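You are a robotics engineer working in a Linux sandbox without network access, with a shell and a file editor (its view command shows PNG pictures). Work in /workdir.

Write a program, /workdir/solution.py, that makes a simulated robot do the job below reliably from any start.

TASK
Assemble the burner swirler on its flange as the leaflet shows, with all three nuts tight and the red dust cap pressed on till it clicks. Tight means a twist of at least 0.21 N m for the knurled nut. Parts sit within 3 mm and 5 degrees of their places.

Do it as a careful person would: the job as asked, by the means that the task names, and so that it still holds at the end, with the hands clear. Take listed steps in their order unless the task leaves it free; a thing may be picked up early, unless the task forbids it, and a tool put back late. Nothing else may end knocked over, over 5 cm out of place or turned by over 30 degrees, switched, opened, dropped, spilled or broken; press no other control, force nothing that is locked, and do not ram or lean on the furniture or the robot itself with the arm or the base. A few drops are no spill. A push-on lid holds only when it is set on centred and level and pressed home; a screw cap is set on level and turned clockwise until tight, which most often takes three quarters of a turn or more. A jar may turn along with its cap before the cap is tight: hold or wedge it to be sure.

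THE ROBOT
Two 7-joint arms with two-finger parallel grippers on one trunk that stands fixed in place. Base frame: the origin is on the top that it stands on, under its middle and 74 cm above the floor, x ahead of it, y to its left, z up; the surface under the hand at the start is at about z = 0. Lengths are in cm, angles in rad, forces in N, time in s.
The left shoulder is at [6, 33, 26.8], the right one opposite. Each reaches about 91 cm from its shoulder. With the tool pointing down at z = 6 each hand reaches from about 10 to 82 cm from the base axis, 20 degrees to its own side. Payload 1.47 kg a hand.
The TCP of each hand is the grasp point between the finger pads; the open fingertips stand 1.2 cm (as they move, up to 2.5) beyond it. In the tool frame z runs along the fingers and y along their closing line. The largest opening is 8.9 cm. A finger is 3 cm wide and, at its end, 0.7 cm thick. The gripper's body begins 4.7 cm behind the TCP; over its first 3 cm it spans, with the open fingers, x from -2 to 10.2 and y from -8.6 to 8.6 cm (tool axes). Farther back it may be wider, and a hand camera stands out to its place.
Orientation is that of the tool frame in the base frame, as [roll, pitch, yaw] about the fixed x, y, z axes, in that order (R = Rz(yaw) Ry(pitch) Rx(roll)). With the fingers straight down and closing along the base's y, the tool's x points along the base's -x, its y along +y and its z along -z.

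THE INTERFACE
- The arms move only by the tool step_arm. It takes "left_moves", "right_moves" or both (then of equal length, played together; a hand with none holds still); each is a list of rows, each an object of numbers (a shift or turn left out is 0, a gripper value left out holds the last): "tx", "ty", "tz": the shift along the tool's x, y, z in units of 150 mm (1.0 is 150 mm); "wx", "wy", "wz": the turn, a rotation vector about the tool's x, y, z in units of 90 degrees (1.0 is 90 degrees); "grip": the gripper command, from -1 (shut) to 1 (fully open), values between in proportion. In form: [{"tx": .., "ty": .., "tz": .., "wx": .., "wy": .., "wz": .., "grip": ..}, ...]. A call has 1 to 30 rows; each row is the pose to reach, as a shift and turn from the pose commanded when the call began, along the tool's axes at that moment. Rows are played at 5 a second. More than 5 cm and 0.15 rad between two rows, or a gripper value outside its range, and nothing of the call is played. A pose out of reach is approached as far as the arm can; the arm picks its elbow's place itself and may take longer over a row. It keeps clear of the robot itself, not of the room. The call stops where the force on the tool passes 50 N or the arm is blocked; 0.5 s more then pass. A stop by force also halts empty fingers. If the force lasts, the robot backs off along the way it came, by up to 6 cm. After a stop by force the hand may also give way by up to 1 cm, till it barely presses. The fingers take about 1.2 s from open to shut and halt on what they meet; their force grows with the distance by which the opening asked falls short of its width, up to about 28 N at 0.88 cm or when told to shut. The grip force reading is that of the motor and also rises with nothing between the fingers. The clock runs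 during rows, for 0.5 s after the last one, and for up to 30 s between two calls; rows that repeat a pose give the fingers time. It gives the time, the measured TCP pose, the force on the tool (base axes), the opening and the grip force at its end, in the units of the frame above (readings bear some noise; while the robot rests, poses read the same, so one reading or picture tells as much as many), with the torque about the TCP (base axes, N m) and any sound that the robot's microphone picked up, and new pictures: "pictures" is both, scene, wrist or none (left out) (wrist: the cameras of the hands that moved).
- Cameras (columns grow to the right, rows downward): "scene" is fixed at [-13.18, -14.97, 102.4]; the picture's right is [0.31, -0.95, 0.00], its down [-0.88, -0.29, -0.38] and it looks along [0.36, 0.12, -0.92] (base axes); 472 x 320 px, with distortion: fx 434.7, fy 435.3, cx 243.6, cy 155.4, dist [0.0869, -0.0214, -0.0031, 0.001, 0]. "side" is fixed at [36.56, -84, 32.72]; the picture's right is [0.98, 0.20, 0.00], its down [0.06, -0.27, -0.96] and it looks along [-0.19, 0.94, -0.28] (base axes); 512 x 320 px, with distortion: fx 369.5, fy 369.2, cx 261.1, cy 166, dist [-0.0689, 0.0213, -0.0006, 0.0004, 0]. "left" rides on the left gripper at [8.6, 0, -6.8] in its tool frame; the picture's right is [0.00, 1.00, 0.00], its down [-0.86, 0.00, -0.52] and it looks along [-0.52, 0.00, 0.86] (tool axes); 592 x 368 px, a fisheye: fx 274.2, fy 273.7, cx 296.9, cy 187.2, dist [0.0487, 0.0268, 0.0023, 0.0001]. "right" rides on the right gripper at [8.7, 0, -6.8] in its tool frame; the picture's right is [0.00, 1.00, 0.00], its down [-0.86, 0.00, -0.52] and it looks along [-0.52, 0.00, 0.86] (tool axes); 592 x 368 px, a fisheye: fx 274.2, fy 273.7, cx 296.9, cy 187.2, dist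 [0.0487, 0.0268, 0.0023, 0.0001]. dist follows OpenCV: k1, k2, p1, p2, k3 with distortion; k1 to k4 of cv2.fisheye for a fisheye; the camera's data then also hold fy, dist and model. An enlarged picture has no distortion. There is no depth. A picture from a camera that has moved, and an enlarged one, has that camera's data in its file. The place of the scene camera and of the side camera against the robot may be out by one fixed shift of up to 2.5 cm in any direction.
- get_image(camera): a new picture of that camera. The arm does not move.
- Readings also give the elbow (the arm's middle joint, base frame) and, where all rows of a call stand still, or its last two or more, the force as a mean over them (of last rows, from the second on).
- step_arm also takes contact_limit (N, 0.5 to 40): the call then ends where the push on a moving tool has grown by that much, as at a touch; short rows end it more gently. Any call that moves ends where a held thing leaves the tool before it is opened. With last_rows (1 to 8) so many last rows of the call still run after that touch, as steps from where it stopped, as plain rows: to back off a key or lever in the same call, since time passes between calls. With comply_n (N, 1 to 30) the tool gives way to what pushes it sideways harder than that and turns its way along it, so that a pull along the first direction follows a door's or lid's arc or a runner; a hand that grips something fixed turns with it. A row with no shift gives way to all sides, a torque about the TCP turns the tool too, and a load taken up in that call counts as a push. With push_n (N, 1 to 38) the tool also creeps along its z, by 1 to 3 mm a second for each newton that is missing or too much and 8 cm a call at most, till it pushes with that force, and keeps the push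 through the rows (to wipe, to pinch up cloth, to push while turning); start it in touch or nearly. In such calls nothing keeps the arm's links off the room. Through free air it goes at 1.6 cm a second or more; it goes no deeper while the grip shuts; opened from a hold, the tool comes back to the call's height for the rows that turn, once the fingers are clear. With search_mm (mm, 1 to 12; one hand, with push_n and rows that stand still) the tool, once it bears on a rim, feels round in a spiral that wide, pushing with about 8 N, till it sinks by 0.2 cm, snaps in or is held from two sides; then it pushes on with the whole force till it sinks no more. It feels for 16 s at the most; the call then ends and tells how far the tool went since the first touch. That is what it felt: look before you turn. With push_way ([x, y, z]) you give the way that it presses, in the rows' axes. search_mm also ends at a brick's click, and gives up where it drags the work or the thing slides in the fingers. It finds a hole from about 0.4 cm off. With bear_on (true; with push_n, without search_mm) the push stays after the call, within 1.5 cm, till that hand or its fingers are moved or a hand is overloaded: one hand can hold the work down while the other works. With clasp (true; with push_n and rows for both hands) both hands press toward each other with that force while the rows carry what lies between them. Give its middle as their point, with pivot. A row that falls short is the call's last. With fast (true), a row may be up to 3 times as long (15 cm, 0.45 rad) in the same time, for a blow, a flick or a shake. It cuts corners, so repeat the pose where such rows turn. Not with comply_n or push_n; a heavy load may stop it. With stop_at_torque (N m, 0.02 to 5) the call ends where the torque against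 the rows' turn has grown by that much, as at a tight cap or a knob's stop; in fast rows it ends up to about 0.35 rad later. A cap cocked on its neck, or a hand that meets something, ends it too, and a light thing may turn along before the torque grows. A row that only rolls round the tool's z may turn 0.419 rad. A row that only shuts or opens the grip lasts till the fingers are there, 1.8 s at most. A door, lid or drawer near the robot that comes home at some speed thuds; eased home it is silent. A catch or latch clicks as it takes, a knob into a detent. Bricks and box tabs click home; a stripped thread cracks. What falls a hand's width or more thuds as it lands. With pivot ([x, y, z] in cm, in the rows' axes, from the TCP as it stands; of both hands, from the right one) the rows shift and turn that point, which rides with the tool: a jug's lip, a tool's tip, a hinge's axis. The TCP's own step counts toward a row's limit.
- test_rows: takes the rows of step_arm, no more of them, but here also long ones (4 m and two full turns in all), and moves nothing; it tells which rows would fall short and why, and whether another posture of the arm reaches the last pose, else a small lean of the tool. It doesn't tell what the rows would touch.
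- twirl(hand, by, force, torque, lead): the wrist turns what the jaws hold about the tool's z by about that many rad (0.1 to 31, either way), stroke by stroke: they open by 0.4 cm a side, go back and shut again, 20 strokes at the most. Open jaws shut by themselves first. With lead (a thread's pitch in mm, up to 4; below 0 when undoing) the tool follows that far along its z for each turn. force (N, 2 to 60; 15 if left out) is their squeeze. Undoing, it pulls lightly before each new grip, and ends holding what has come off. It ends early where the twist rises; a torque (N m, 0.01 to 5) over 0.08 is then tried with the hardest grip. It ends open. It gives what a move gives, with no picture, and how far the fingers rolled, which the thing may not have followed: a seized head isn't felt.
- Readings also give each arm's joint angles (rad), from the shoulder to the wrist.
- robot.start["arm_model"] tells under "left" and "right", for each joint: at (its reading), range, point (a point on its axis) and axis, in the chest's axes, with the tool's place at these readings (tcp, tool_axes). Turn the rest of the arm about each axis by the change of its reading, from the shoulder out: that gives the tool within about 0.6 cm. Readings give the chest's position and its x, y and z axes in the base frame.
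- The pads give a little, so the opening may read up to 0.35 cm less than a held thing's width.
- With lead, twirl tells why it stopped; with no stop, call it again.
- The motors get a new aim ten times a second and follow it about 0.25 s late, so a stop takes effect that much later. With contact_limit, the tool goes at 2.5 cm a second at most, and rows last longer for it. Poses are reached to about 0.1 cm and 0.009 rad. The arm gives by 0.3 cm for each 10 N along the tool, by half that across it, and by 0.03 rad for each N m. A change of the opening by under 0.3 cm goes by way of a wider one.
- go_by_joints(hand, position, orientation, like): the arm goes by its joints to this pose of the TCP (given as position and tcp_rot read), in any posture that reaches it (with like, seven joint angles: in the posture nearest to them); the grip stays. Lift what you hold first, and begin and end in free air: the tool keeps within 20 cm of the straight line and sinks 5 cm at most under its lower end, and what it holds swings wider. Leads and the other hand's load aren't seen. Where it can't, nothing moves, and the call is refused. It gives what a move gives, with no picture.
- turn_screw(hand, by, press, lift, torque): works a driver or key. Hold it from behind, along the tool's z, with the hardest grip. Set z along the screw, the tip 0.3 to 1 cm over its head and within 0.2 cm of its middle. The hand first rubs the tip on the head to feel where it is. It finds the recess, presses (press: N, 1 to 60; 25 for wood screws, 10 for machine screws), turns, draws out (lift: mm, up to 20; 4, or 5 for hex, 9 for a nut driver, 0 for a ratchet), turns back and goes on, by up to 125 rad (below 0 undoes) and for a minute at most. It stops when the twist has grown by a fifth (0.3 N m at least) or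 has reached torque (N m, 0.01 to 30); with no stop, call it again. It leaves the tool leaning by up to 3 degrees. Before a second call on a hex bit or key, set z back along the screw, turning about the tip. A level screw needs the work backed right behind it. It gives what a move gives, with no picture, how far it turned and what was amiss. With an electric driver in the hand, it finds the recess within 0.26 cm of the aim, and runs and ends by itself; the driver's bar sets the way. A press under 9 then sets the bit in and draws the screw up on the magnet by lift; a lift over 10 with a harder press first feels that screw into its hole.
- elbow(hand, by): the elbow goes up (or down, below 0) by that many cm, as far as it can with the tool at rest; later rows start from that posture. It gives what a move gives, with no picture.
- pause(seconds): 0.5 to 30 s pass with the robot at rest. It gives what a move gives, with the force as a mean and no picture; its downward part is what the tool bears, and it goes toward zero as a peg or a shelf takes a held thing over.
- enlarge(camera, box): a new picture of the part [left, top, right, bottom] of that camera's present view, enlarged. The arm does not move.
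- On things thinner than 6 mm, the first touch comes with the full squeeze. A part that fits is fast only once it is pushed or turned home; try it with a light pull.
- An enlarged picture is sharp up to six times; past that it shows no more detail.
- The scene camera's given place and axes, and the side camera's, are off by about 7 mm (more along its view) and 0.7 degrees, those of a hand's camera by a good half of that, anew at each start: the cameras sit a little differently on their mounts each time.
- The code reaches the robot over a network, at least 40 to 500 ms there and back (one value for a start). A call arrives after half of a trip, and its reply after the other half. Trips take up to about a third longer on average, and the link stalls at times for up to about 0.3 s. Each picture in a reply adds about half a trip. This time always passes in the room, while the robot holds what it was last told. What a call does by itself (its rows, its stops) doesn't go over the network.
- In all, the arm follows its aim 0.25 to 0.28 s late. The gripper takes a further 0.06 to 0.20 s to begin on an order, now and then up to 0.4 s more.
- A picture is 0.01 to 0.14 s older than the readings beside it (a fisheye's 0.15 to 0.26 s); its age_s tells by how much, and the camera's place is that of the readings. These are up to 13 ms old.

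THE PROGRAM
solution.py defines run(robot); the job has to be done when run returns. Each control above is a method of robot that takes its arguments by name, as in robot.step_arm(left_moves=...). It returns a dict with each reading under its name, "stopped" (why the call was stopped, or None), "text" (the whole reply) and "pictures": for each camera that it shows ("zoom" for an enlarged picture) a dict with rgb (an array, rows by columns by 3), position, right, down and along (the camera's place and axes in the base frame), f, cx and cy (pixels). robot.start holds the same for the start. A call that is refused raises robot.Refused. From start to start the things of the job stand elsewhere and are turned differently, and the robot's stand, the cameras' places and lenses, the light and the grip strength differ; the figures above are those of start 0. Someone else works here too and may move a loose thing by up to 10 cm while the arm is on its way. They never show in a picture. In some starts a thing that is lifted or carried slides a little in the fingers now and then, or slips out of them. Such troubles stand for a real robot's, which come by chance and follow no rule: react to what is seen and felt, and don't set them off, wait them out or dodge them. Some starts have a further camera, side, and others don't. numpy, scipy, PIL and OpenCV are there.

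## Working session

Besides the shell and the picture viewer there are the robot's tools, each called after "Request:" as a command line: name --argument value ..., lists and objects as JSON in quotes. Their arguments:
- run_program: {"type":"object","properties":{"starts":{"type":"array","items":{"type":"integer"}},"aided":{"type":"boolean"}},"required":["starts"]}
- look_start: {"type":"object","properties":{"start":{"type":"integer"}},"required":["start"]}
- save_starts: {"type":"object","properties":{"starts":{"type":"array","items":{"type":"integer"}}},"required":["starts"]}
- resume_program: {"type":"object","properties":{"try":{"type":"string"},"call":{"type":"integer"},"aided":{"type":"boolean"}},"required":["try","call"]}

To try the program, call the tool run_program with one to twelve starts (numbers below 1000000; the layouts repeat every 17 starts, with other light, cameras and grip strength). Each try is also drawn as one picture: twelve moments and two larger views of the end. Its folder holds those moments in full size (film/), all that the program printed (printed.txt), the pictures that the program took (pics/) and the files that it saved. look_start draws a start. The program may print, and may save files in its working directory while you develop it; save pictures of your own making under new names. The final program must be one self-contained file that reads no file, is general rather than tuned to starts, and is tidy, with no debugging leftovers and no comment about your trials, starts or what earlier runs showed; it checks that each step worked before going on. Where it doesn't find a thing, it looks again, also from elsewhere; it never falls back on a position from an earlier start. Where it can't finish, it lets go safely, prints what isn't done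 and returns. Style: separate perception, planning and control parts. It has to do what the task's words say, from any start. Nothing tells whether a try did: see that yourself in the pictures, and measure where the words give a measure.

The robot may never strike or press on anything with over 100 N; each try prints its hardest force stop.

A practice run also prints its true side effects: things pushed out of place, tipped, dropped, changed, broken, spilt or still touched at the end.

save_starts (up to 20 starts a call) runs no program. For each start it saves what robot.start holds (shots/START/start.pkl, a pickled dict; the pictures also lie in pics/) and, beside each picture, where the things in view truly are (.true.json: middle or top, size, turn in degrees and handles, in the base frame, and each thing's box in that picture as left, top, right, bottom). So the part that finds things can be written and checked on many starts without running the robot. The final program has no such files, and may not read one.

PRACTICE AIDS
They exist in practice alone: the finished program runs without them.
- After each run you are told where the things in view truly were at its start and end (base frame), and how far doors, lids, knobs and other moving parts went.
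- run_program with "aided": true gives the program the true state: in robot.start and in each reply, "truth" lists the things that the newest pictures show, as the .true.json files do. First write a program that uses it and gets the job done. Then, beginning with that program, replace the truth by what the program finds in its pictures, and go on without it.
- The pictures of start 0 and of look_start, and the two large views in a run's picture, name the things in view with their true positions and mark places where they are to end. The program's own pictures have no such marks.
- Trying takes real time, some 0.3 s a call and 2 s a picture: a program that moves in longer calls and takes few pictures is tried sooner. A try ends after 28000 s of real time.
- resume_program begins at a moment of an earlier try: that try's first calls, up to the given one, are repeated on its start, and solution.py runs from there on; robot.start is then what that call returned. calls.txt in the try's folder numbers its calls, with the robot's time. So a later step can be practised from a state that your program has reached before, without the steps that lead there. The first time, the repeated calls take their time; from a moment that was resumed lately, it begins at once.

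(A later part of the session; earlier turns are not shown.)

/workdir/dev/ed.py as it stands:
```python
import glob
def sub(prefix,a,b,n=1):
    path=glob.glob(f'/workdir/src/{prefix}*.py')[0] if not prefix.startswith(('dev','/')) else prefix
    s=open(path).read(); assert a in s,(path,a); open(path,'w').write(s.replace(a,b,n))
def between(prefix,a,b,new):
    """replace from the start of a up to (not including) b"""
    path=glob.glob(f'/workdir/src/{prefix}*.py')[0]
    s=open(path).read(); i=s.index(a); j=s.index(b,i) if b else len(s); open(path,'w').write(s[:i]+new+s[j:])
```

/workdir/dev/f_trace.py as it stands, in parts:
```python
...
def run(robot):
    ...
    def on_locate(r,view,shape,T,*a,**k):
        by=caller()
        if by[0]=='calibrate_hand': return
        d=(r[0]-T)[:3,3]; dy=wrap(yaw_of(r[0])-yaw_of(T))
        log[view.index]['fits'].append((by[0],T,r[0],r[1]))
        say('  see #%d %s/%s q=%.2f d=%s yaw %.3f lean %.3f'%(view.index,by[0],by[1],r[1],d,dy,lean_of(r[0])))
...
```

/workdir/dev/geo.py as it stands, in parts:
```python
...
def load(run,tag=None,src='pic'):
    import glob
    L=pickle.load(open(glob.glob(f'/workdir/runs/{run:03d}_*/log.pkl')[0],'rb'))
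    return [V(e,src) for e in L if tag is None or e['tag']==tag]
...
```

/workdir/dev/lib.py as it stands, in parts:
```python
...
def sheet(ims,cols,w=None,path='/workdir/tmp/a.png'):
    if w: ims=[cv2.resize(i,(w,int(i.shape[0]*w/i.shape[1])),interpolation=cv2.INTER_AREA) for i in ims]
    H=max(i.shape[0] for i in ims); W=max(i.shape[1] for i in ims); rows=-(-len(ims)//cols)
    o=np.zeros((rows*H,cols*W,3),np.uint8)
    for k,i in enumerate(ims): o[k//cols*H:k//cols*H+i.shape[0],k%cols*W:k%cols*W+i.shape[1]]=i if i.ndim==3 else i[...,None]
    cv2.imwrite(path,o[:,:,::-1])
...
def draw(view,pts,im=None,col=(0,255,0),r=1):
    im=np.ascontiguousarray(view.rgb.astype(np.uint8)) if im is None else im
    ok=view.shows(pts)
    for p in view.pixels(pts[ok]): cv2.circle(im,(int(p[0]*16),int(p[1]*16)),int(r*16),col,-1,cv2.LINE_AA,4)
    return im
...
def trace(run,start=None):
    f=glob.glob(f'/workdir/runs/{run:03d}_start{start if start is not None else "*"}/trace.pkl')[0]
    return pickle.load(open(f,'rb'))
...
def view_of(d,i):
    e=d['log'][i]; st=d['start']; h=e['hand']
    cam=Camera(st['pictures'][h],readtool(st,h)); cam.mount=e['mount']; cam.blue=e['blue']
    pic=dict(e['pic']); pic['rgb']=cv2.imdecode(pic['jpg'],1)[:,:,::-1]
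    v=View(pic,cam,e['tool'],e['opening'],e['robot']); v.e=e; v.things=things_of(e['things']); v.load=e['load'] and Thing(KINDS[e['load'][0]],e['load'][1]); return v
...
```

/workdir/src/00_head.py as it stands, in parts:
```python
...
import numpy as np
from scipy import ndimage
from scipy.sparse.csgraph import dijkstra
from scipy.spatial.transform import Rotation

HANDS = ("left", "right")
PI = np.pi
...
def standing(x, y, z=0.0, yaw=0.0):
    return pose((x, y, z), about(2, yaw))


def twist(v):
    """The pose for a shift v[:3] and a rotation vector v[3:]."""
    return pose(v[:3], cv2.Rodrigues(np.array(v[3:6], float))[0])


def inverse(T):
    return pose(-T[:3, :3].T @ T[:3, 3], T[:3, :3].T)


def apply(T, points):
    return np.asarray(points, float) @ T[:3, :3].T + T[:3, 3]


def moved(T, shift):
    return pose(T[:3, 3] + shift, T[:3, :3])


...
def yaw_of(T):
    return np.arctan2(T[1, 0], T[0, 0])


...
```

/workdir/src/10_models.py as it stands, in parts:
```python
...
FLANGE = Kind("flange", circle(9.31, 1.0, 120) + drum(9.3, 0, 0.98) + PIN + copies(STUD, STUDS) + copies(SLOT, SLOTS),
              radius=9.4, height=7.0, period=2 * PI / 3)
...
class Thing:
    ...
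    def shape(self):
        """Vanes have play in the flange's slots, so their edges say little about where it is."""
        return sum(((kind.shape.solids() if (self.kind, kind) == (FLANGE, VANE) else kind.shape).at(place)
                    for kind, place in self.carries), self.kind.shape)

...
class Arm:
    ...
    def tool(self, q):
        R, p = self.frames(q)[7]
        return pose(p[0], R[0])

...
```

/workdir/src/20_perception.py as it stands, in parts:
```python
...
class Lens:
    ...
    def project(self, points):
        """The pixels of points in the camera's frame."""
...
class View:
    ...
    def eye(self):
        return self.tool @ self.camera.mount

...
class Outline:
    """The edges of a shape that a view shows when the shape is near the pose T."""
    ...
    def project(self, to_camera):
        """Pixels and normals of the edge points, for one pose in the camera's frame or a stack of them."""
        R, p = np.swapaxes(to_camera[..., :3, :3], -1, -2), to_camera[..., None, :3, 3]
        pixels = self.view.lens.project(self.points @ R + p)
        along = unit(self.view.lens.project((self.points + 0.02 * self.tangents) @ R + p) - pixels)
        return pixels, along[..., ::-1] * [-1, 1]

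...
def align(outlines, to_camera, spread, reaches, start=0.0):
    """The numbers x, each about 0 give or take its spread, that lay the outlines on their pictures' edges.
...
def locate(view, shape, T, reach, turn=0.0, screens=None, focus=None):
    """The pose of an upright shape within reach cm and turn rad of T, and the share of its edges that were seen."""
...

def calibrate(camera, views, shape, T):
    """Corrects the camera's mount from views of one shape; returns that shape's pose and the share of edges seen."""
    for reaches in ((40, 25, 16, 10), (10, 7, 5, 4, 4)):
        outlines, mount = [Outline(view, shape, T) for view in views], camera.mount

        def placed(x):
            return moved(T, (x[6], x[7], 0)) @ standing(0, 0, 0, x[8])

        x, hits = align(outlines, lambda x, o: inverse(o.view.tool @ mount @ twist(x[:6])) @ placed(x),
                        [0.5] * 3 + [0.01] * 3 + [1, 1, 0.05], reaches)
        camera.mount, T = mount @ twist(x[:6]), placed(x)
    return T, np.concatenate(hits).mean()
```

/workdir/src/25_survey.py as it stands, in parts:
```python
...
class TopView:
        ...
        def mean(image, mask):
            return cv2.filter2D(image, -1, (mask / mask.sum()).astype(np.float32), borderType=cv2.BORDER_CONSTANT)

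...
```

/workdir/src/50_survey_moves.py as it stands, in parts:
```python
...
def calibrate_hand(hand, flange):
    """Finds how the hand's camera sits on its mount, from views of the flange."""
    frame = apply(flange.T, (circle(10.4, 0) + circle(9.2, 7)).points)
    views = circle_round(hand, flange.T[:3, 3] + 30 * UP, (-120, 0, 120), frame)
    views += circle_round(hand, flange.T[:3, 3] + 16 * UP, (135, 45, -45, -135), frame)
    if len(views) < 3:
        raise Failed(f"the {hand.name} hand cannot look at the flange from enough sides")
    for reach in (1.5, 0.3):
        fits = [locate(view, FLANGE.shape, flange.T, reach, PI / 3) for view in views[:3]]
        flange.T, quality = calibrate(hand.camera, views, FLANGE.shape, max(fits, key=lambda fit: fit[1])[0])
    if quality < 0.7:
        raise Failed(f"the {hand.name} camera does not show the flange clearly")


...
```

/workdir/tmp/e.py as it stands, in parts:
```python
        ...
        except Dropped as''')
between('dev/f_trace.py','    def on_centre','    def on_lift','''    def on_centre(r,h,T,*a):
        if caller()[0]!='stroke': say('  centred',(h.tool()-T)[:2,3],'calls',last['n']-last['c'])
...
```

```bash
cd /workdir; cat > dev/drops.py <<'E'
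exec(open('/workdir/dev/lib.py').read())
def cases():
    for f in sorted(glob.glob('/workdir/runs/026_start*/drops.pkl')):
        s=int(f.split('start')[1].split('/')[0]); d=trace(26,s)
        for k,n in enumerate(pickle.load(open(f,'rb'))): yield s,k,d,n
E
python3 - <<'E'
exec(open('dev/drops.py').read())
ims=[]
for s,k,d,n in cases():
    if n['close']:
        im=cv2.resize(view_of(d,n['close'][0]).rgb.astype(np.uint8),(180,180),interpolation=cv2.INTER_AREA)
        cv2.putText(im,f'{s}.{k}',(2,14),0,.5,(255,255,0),1); ims.append(im)
print(len(ims)); sheet(ims,10)
E
tail -12 runs/026_start30/trace.txt | cut -c1-150; tail -12 runs/026_start24/trace.txt | cut -c1-150
```

```text
59
  74.3 calibrated q=0.91 [35.2  16.09]
  74.3 calibrated q=0.91 [35.19 16.09]
 114.5 calibrated q=0.47 [34.59 15.86]
 114.5 calibrated q=0.55 [34.87 15.98]
 114.5 FAILED-RAISED the right camera does not show the flange clearly ['calibrate_hand', 'survey', 'run', 'run']
 114.5 END calls 72 pictures 22 cpu 25 real 264
 526.7   come_down by -3.01 limit 5 -> ok [23.07 42.12  5.59] F [-0.3  0.5 -0.3]
 528.1   shut 0.47 27.0
 529.3   see #82 take/assemble q=0.63 d=[-0.02 -0.07  0.  ] yaw -0.004 lean 0.000
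 537.5 HEARD thud step_arm call 347
 556.7 == vane: left at [22.46 38.44] tilt 12 heading 180 cost 2.7 1.1 call 361
 562.7   see #87 sight/come_down q=0.65 d=[0.02 0.05 0.  ] yaw -0.001 lean 0.000
 566.6   see #88 sight/come_down q=0.95 d=[0.04 0.01 0.  ] yaw 0.000 lean 0.000
 566.6   centred [-0.07 -0.03] calls 0
 569.4   come_down by -3.03 limit 5 -> ok [23.04 38.54  5.59] F [-0.4  0.5 -0.4]
 570.7   shut 0.53 26.5
 571.8   see #89 take/assemble q=0.78 d=[0.02 0.02 0.  ] yaw -0.014 lean 0.000
 601.1 END calls 391 pictures 94 cpu 56 real 930
```

View /workdir/tmp/a.png

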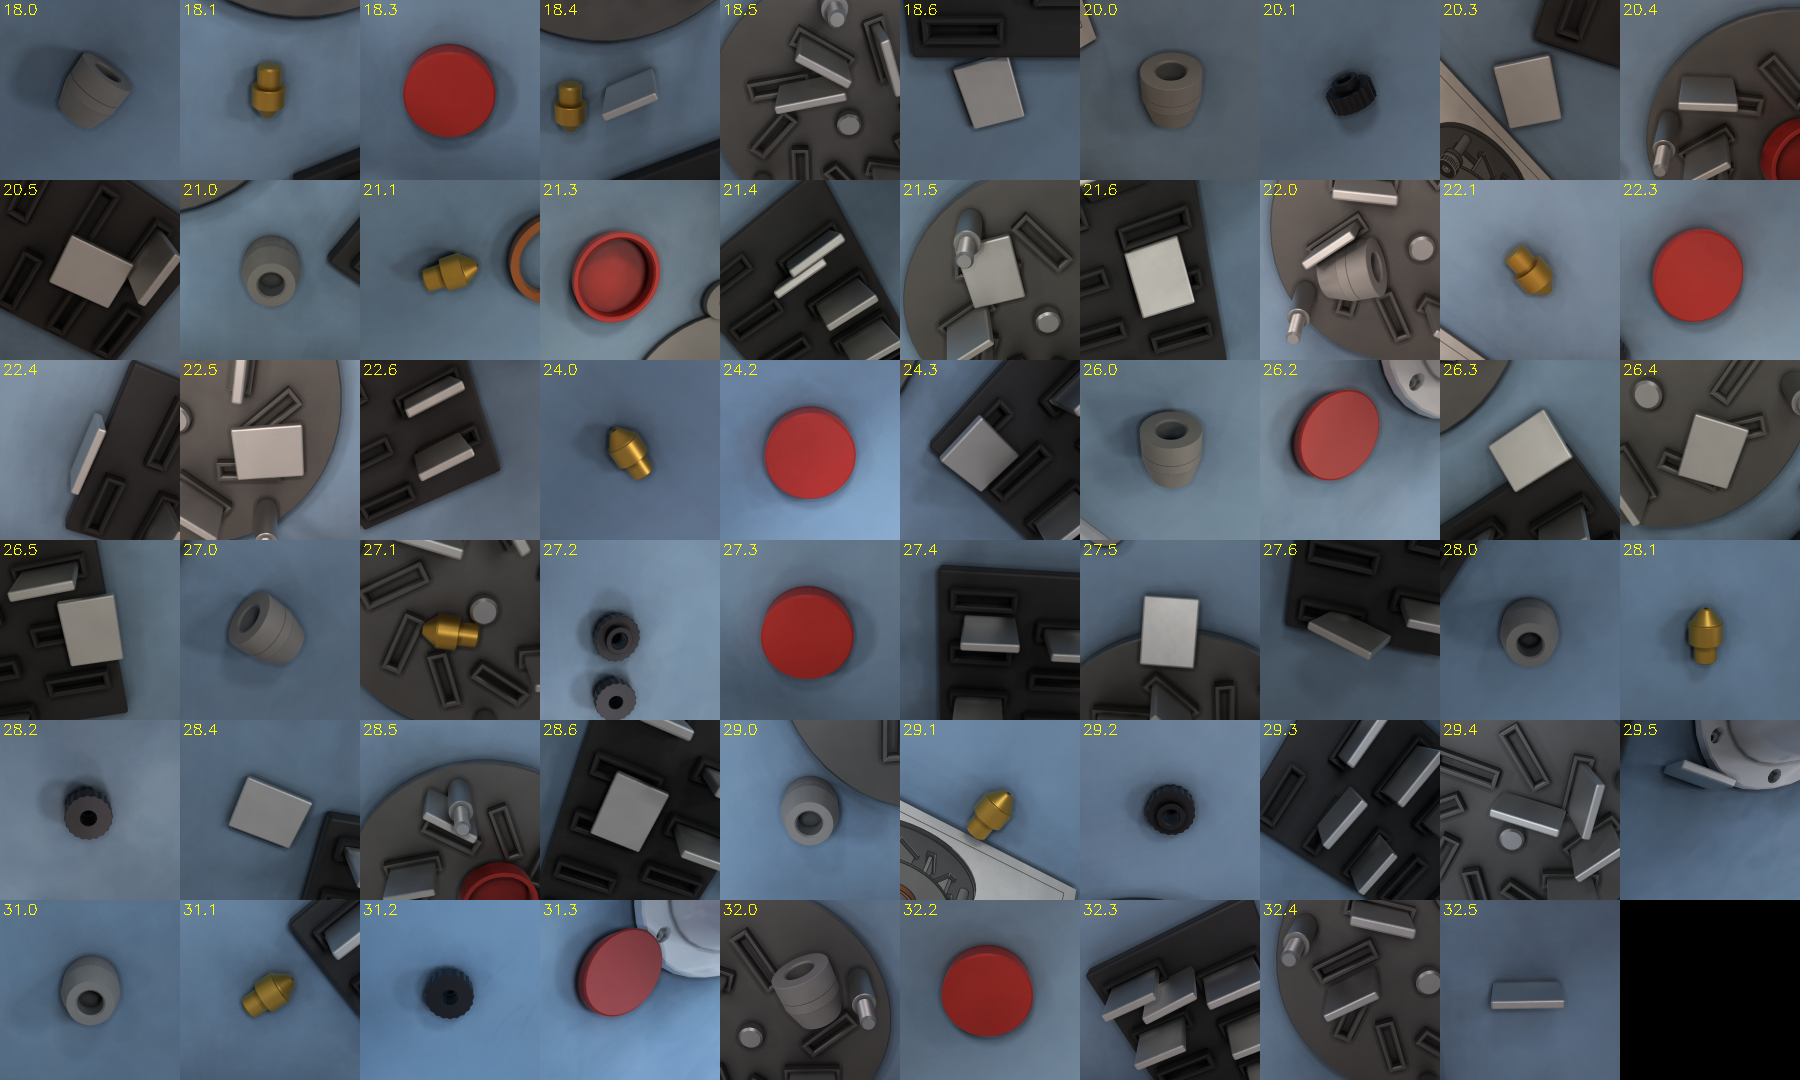

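```bash
cd /workdir; python3 - <<'E'
exec(open('dev/lib.py').read())
d=trace(26,30); ims=[]
for i in range(15,22):
    v=view_of(d,i); F=v.things[0].T
    print(i,v.e['hand'],v.tool[:3,3],[ (round(q,2),T[:2,3],round(yaw_of(T),2)) for T,q in [locate(v,FLANGE.shape,F,1.5,PI/3)]], yaw_of(F))
    ims.append(cv2.resize(draw(v,apply(F,Outline(v,FLANGE.shape,F).points)),(400,400),interpolation=cv2.INTER_AREA))
sheet(ims,4)
E
```

```text
15 right [35.16 16.08 30.05] [(np.float64(0.95), array([35.96, 15.37]), np.float64(-0.21))] -0.1885264729044846
16 right [35.19 16.06 29.95] [(np.float64(0.96), array([35.49, 17.11]), np.float64(-0.22))] -0.1885264729044846
17 right [35.19 16.1  30.01] [(np.float64(0.97), array([34.24, 15.82]), np.float64(-0.21))] -0.1885264729044846
18 right [35.21 16.12 16.  ] [(np.float64(0.85), array([34.35, 15.61]), np.float64(-0.21))] -0.1885264729044846
19 right [35.21 16.07 15.97] [(np.float64(0.86), array([34.7 , 16.94]), np.float64(-0.21))] -0.1885264729044846
20 right [35.19 16.08 15.96] [(np.float64(0.76), array([36.07, 16.61]), np.float64(-0.22))] -0.1885264729044846
21 right [35.17 16.08 15.98] [(np.float64(0.82), array([35.71, 15.23]), np.float64(-0.22))] -0.1885264729044846
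```

View /workdir/tmp/a.png

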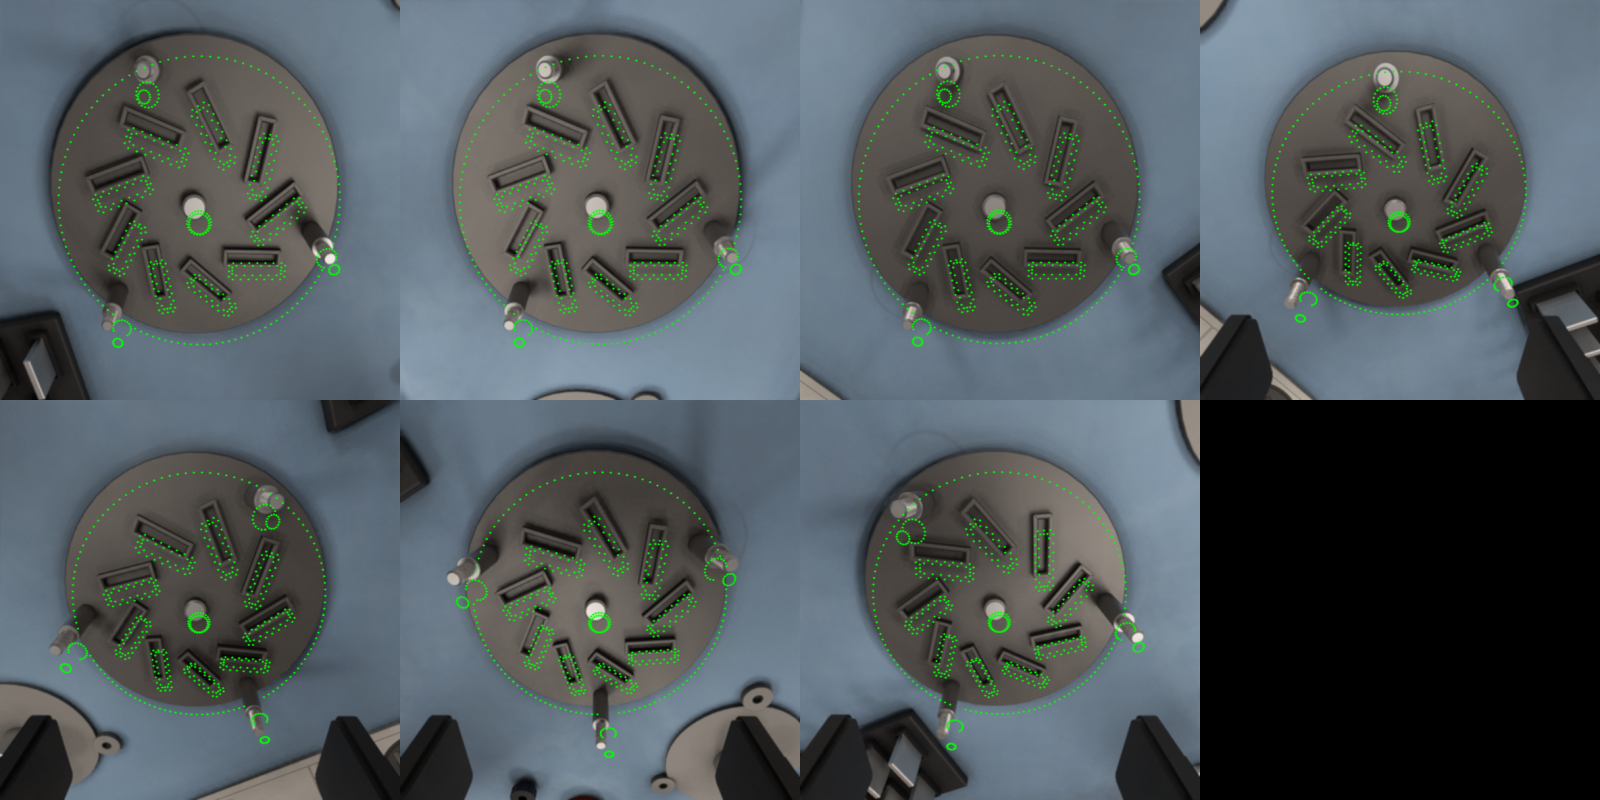

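```bash
cd /workdir; cp -r src tmp/src_025; python3 - <<'E'
exec(open('dev/ed.py').read())
sub('00','from scipy import ndimage\n','from scipy import ndimage\nfrom scipy.optimize import least_squares\n')
between('20','def calibrate(',None,'''def calibrate(camera, views, kind, T):
    """Corrects the camera's mount from views of one thing; returns that thing's pose and the share of edges seen."""
    spread = np.array([0.5] * 3 + [0.01] * 3 + [1, 1, 0.05])
    T = max((locate(view, kind.shape, T, 1.8, kind.period / 2) for view in views[:3]), key=lambda fit: fit[1])[0]
    seen = [view.pixels(apply(locate(view, kind.shape, T, 3.0, 0.04)[0], kind.shape.points)) for view in views]

    def placed(x):
        return moved(T, (x[6], x[7], 0)) @ standing(0, 0, 0, x[8])

    def to_camera(x, view):
        return inverse(view.tool @ camera.mount @ twist(x[:6])) @ placed(x)

    def misses(x):
        return np.concatenate([x / spread] + [
            (view.lens.project(apply(to_camera(x, view), kind.shape.points)) - pixels)[::10].ravel() / 4
            for view, pixels in zip(views, seen)])

    x = least_squares(misses, np.zeros(9), loss="cauchy", x_scale=spread).x
    for reaches in ((16, 10, 7), (7, 5, 4, 4)):
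        camera.mount, T = camera.mount @ twist(x[:6]), placed(x)
        outlines = [Outline(view, kind.shape, T) for view in views]
        x, hits = align(outlines, lambda x, outline: to_camera(x, outline.view), spread, reaches)
    camera.mount = camera.mount @ twist(x[:6])
    return placed(x), np.concatenate(hits).mean()
''')
between('50','    for reach in (1.5, 0.3):','    if quality < 0.7','    flange.T, quality = calibrate(hand.camera, views, FLANGE, flange.T)\n')
sub('dev/f_trace.py',"if by[0]=='calibrate_hand': return","if 'calibrate_hand' in by: return")
E
cat > dev/t_cal.py <<'E'
exec(open('/workdir/dev/lib.py').read())
for f in sorted(glob.glob('/workdir/runs/02[56]_*/trace.pkl')):
    d=pickle.load(open(f,'rb')); out=[]
    for h in HANDS:
        idx=[i for i,e in enumerate(d['log']) if 'calibrate_hand' in e['by'] and e['hand']==h]
        vs=[view_of(d,i) for i in idx]; cam=vs[0].camera; m0=cam.mount
        for v in vs: v.camera=cam
        t=time.time(); T,q=calibrate(cam,vs,FLANGE,vs[0].things[0].T)
        later=[e for e in d['log'][idx[-1]+1:] if e['hand']==h]
        tr=[t for t in d['start']['truth'] if 'flange' in t['name']][0]['centre']
        out.append('%d q%.2f e%.2f dm%.2f|%.2f %.0fs'%(len(vs),q,np.linalg.norm(T[:2,3]-tr[:2]),np.linalg.norm((cam.mount-later[0]['mount'])[:3,3]) if later else -1,np.linalg.norm((cam.mount-m0)[:3,3]),time.time()-t))
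    print(f.split('/')[-2],out,flush=True)
E
timeout 550 python3 dev/t_cal.py
```

```text
025_start0 ['7 q0.94 e0.04 dm0.00|0.22 7s', '7 q0.92 e0.05 dm0.04|0.45 6s']
025_start11 ['7 q0.93 e0.04 dm0.04|0.65 7s', '7 q0.92 e0.05 dm0.01|0.80 7s']
025_start12 ['7 q0.91 e0.05 dm0.08|0.68 6s', '7 q0.92 e0.04 dm0.01|0.81 6s']
025_start14 ['7 q0.93 e0.03 dm0.03|0.59 5s', '7 q0.93 e0.05 dm0.01|0.63 6s']
025_start15 ['7 q0.93 e0.04 dm0.02|0.56 5s', '7 q0.92 e0.03 dm0.03|0.81 6s']
025_start16 ['7 q0.93 e0.05 dm0.06|0.56 7s', '7 q0.93 e0.04 dm0.04|0.24 6s']
025_start2 ['7 q0.91 e0.03 dm0.03|0.22 7s', '7 q0.92 e0.03 dm0.09|0.97 7s']
025_start4 ['7 q0.91 e0.05 dm0.05|0.31 6s', '7 q0.92 e0.06 dm0.00|0.59 7s']
025_start6 ['7 q0.91 e0.01 dm0.12|0.97 6s', '7 q0.92 e0.03 dm0.04|0.28 7s']
025_start7 ['7 q0.92 e0.06 dm0.02|0.70 6s', '7 q0.92 e0.05 dm0.07|0.69 7s']
025_start8 ['7 q0.93 e0.03 dm0.10|0.77 6s', '7 q0.91 e0.01 dm0.01|0.55 6s']
025_start9 ['7 q0.70 e0.01 dm1.15|0.59 6s', '7 q0.82 e0.05 dm0.28|0.90 6s']
026_start18 ['7 q0.92 e0.04 dm0.07|0.54 5s', '7 q0.93 e0.05 dm0.07|0.26 5s']
026_start20 ['7 q0.81 e0.08 dm0.12|0.96 6s', '7 q0.93 e0.06 dm0.04|0.49 6s']
026_start21 ['7 q0.91 e0.05 dm0.03|0.69 6s', '7 q0.93 e0.07 dm0.00|0.56 6s']
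026_start22 ['7 q0.91 e0.04 dm0.03|0.28 5s', '7 q0.90 e0.04 dm0.00|0.37 5s']
026_start24 ['7 q0.91 e0.05 dm0.02|0.29 5s', '7 q0.92 e0.08 dm0.01|0.64 5s']
026_start26 ['7 q0.92 e0.05 dm0.02|0.59 5s', '7 q0.91 e0.05 dm0.05|0.36 6s']
026_start27 ['7 q0.91 e0.05 dm0.04|0.38 6s', '7 q0.93 e0.04 dm0.02|0.60 7s']
026_start28 ['7 q0.92 e0.06 dm0.06|1.16 6s', '7 q0.92 e0.07 dm0.01|0.74 6s']
026_start29 ['7 q0.93 e0.06 dm0.07|0.39 6s', '7 q0.93 e0.06 dm0.06|0.10 6s']
026_start30 ['7 q0.91 e0.01 dm-1.00|0.56 7s', '7 q0.90 e0.02 dm-1.00|0.98 7s']
026_start31 ['7 q0.93 e0.04 dm0.01|0.42 6s', '7 q0.92 e0.04 dm0.03|0.54 6s']
026_start32 ['7 q0.94 e0.04 dm0.06|0.60 6s', '7 q0.91 e0.04 dm0.03|0.51 6s']
```

```bash
cd /workdir; python3 - <<'E'
exec(open('dev/lib.py').read())
for r,s,h in ((25,9,'left'),(25,9,'right'),(26,20,'left')):
    d=trace(r,s)
    idx=[i for i,e in enumerate(d['log']) if 'calibrate_hand' in e['by'] and e['hand']==h]
    vs=[view_of(d,i) for i in idx]; T0=vs[0].things[0].T
    tr=[t for t in d['start']['truth'] if 'flange' in t['name']][0]
    print(tr['centre'],tr['yaw']%120,T0[:2,3])
    fits=[locate(v,FLANGE.shape,T0,1.8,PI/3) for v in vs[:3]]
    print([(round(q,2),T[:2,3],round(np.degrees(yaw_of(T))%120)) for T,q in fits])
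    T=max(fits,key=lambda f:f[1])[0]
    print([(round(q,2),T[:2,3],round(np.degrees(yaw_of(T))%120)) for T,q in [locate(v,FLANGE.shape,T,3.0,0.04) for v in vs]])
E
```

```text
[30.4, 20.7, 3.5] 32.0 [30.3 20.6]
[(np.float64(0.83), array([30.6, 20.8]), 35), (np.float64(0.75), array([30.26, 20.87]), 73), (np.float64(0.75), array([30.37, 20.47]), 73)]
[(np.float64(0.83), array([30.6, 20.8]), 35), (np.float64(0.78), array([30.26, 20.9 ]), 33), (np.float64(0.79), array([30.42, 20.44]), 33), (np.float64(0.59), array([30.39, 20.64]), 35), (np.float64(0.59), array([30.35, 20.7 ]), 34), (np.float64(0.57), array([30.37, 20.74]), 36), (np.float64(0.6), array([30.46, 20.63]), 35)]
[30.4, 20.7, 3.5] 32.0 [30.36 20.67]
[(np.float64(0.87), array([30.26, 20.33]), 33), (np.float64(0.87), array([30.85, 20.72]), 33), (np.float64(0.84), array([30.22, 21.06]), 35)]
[(np.float64(0.86), array([30.27, 20.37]), 33), (np.float64(0.86), array([30.85, 20.72]), 33), (np.float64(0.85), array([30.13, 21.12]), 34), (np.float64(0.71), array([30.03, 20.9 ]), 35), (np.float64(0.66), array([30.7 , 21.09]), 34), (np.float64(0.7), array([30.79, 20.47]), 34), (np.float64(0.63), array([30.24, 20.28]), 34)]
[30.4, 15.8, 3.5] 38.0 [30.6 15.8]
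[(np.float64(0.75), array([30.23, 15.66]), 38), (np.float64(0.76), array([30.91, 15.72]), 38), (np.float64(0.68), array([30.54, 16.26]), 78)]
[(np.float64(0.74), array([30.23, 15.66]), 38), (np.float64(0.76), array([30.92, 15.72]), 38), (np.float64(0.75), array([30.54, 16.26]), 38), (np.float64(0.59), array([30.4 , 16.02]), 39), (np.float64(0.54), array([30.95, 15.92]), 38), (np.float64(0.6), array([30.43, 15.7 ]), 40), (np.float64(0.59), array([30.19, 15.76]), 39)]
```

```bash
cd /workdir; python3 - <<'E'
exec(open('dev/ed.py').read())
between('20','def calibrate(',None,'''def calibrate(camera, views, kind, T, reach):
    """Corrects the camera's mount from views of one thing; returns that thing's pose and the share of edges seen."""
    shape, spread = kind.shape, np.array([0.5] * 3 + [0.01] * 3 + [1, 1, 0.05])
    T = max((locate(view, shape, T, reach, kind.period / 2) for view in views[:3]), key=lambda fit: fit[1])[0]

    def shown(view):
        """The pixels of the thing as one view shows it."""
        near, to_camera = locate(view, shape, T, 1.6 * reach, 0.04)[0], inverse(view.eye())
        x, _ = align([Outline(view, shape, near)], lambda x, _: to_camera @ near @ twist(x),
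                     [0.5, 0.5, 1, 0.01, 0.01, 0.03], (25, 16, 10, 7, 5))
        return view.pixels(apply(near @ twist(x), shape.points))

    def placed(x):
        return moved(T, (x[6], x[7], 0)) @ standing(0, 0, 0, x[8])

    def in_camera(x, view):
        return inverse(view.tool @ camera.mount @ twist(x[:6])) @ placed(x)

    def misses(x):
        return np.concatenate([x / spread] + [(view.lens.project(apply(in_camera(x, view), shape.points)) - pixels)[::10].ravel() / 4
                                              for view, pixels in zip(views, seen)])

    seen = [shown(view) for view in views]
    x = least_squares(misses, np.zeros(9), loss="cauchy", x_scale=spread).x
    x, hits = align([Outline(view, shape, placed(x)) for view in views], lambda x, outline: in_camera(x, outline.view),
                    spread, (16, 10, 7, 5, 4, 4), x)
    camera.mount = camera.mount @ twist(x[:6])
    return placed(x), np.concatenate(hits).mean()
''')
sub('50','    flange.T, quality = calibrate(hand.camera, views, FLANGE, flange.T)\n','    for reach in (1.8, 0.3):\n        flange.T, quality = calibrate(hand.camera, views, FLANGE, flange.T, reach)\n')
sub('dev/t_cal.py',"T,q=calibrate(cam,vs,FLANGE,vs[0].things[0].T)","T,q0=calibrate(cam,vs,FLANGE,vs[0].things[0].T,1.8); T,q=calibrate(cam,vs,FLANGE,T,0.3)")
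sub('dev/t_cal.py',"'%d q%.2f e","'%.2f q%.2f e"); sub('dev/t_cal.py',"%(len(vs),q","%(q0,q")
E
timeout 570 python3 dev/t_cal.py | cut -c4-
```

```text
_start0 ['0.94 q0.94 e0.04 dm0.01|0.22 13s', '0.92 q0.92 e0.05 dm0.04|0.44 13s']
_start11 ['0.93 q0.93 e0.04 dm0.05|0.65 13s', '0.92 q0.92 e0.05 dm0.03|0.79 13s']
_start12 ['0.91 q0.91 e0.05 dm0.11|0.65 11s', '0.92 q0.92 e0.04 dm0.02|0.80 13s']
_start14 ['0.93 q0.93 e0.03 dm0.05|0.59 13s', '0.93 q0.93 e0.05 dm0.02|0.63 13s']
_start15 ['0.93 q0.94 e0.04 dm0.00|0.55 13s', '0.92 q0.92 e0.03 dm0.02|0.79 13s']
_start16 ['0.93 q0.93 e0.05 dm0.10|0.53 13s', '0.93 q0.93 e0.04 dm0.06|0.24 13s']
_start2 ['0.91 q0.91 e0.03 dm0.05|0.24 12s', '0.92 q0.92 e0.03 dm0.10|0.97 14s']
_start4 ['0.91 q0.91 e0.05 dm0.05|0.31 13s', '0.93 q0.93 e0.06 dm0.02|0.58 11s']
_start6 ['0.93 q0.93 e0.01 dm0.02|1.07 9s', '0.92 q0.92 e0.03 dm0.04|0.28 12s']
_start7 ['0.92 q0.92 e0.06 dm0.03|0.70 14s', '0.92 q0.92 e0.05 dm0.10|0.69 13s']
_start8 ['0.93 q0.93 e0.03 dm0.11|0.77 12s', '0.92 q0.91 e0.01 dm0.01|0.56 12s']
_start9 ['0.89 q0.93 e0.05 dm0.01|1.67 14s', '0.92 q0.92 e0.04 dm0.06|1.04 12s']
_start18 ['0.92 q0.92 e0.04 dm0.08|0.54 10s', '0.93 q0.92 e0.05 dm0.09|0.26 14s']
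_start20 ['0.92 q0.92 e0.03 dm0.01|1.03 13s', '0.93 q0.93 e0.06 dm0.05|0.49 14s']
_start21 ['0.91 q0.91 e0.05 dm0.03|0.69 13s', '0.93 q0.93 e0.07 dm0.00|0.56 13s']
_start22 ['0.91 q0.91 e0.04 dm0.04|0.28 14s', '0.90 q0.90 e0.05 dm0.00|0.36 14s']
_start24 ['0.91 q0.91 e0.05 dm0.04|0.28 14s', '0.92 q0.92 e0.08 dm0.02|0.63 12s']
_start26 ['0.92 q0.92 e0.05 dm0.02|0.59 11s', '0.91 q0.90 e0.05 dm0.07|0.35 13s']
_start27 ['0.91 q0.91 e0.05 dm0.04|0.38 14s', '0.93 q0.93 e0.04 dm0.02|0.60 12s']
_start28 ['0.92 q0.92 e0.06 dm0.06|1.16 14s', '0.92 q0.92 e0.07 dm0.02|0.75 13s']
_start29 ['0.93 q0.93 e0.06 dm0.06|0.38 12s', '0.94 q0.93 e0.06 dm0.07|0.10 12s']
_start30 ['0.91 q0.91 e0.01 dm-1.00|0.55 13s', '0.90 q0.90 e0.02 dm-1.00|0.98 15s']
```

```bash
cd /workdir; python3 - <<'E'
exec(open('dev/drops.py').read())
want={(18,0):(1,2),(27,2):(0,),(20,1):(1,2),(21,3):(0,),(18,1):(1,2),(28,4):(1,),(32,5):(1,),(26,2):(1,),(24,3):(2,)}
ims=[]
for s,k,d,n in cases():
    for j in want.get((s,k),()):
        v=view_of(d,n['close'][j]); im=v.rgb[120:472,120:472]
        ims.append((255*(im/im.max())**.7).astype(np.uint8))
sheet(ims,4)
E
```

```text
(no output)
```

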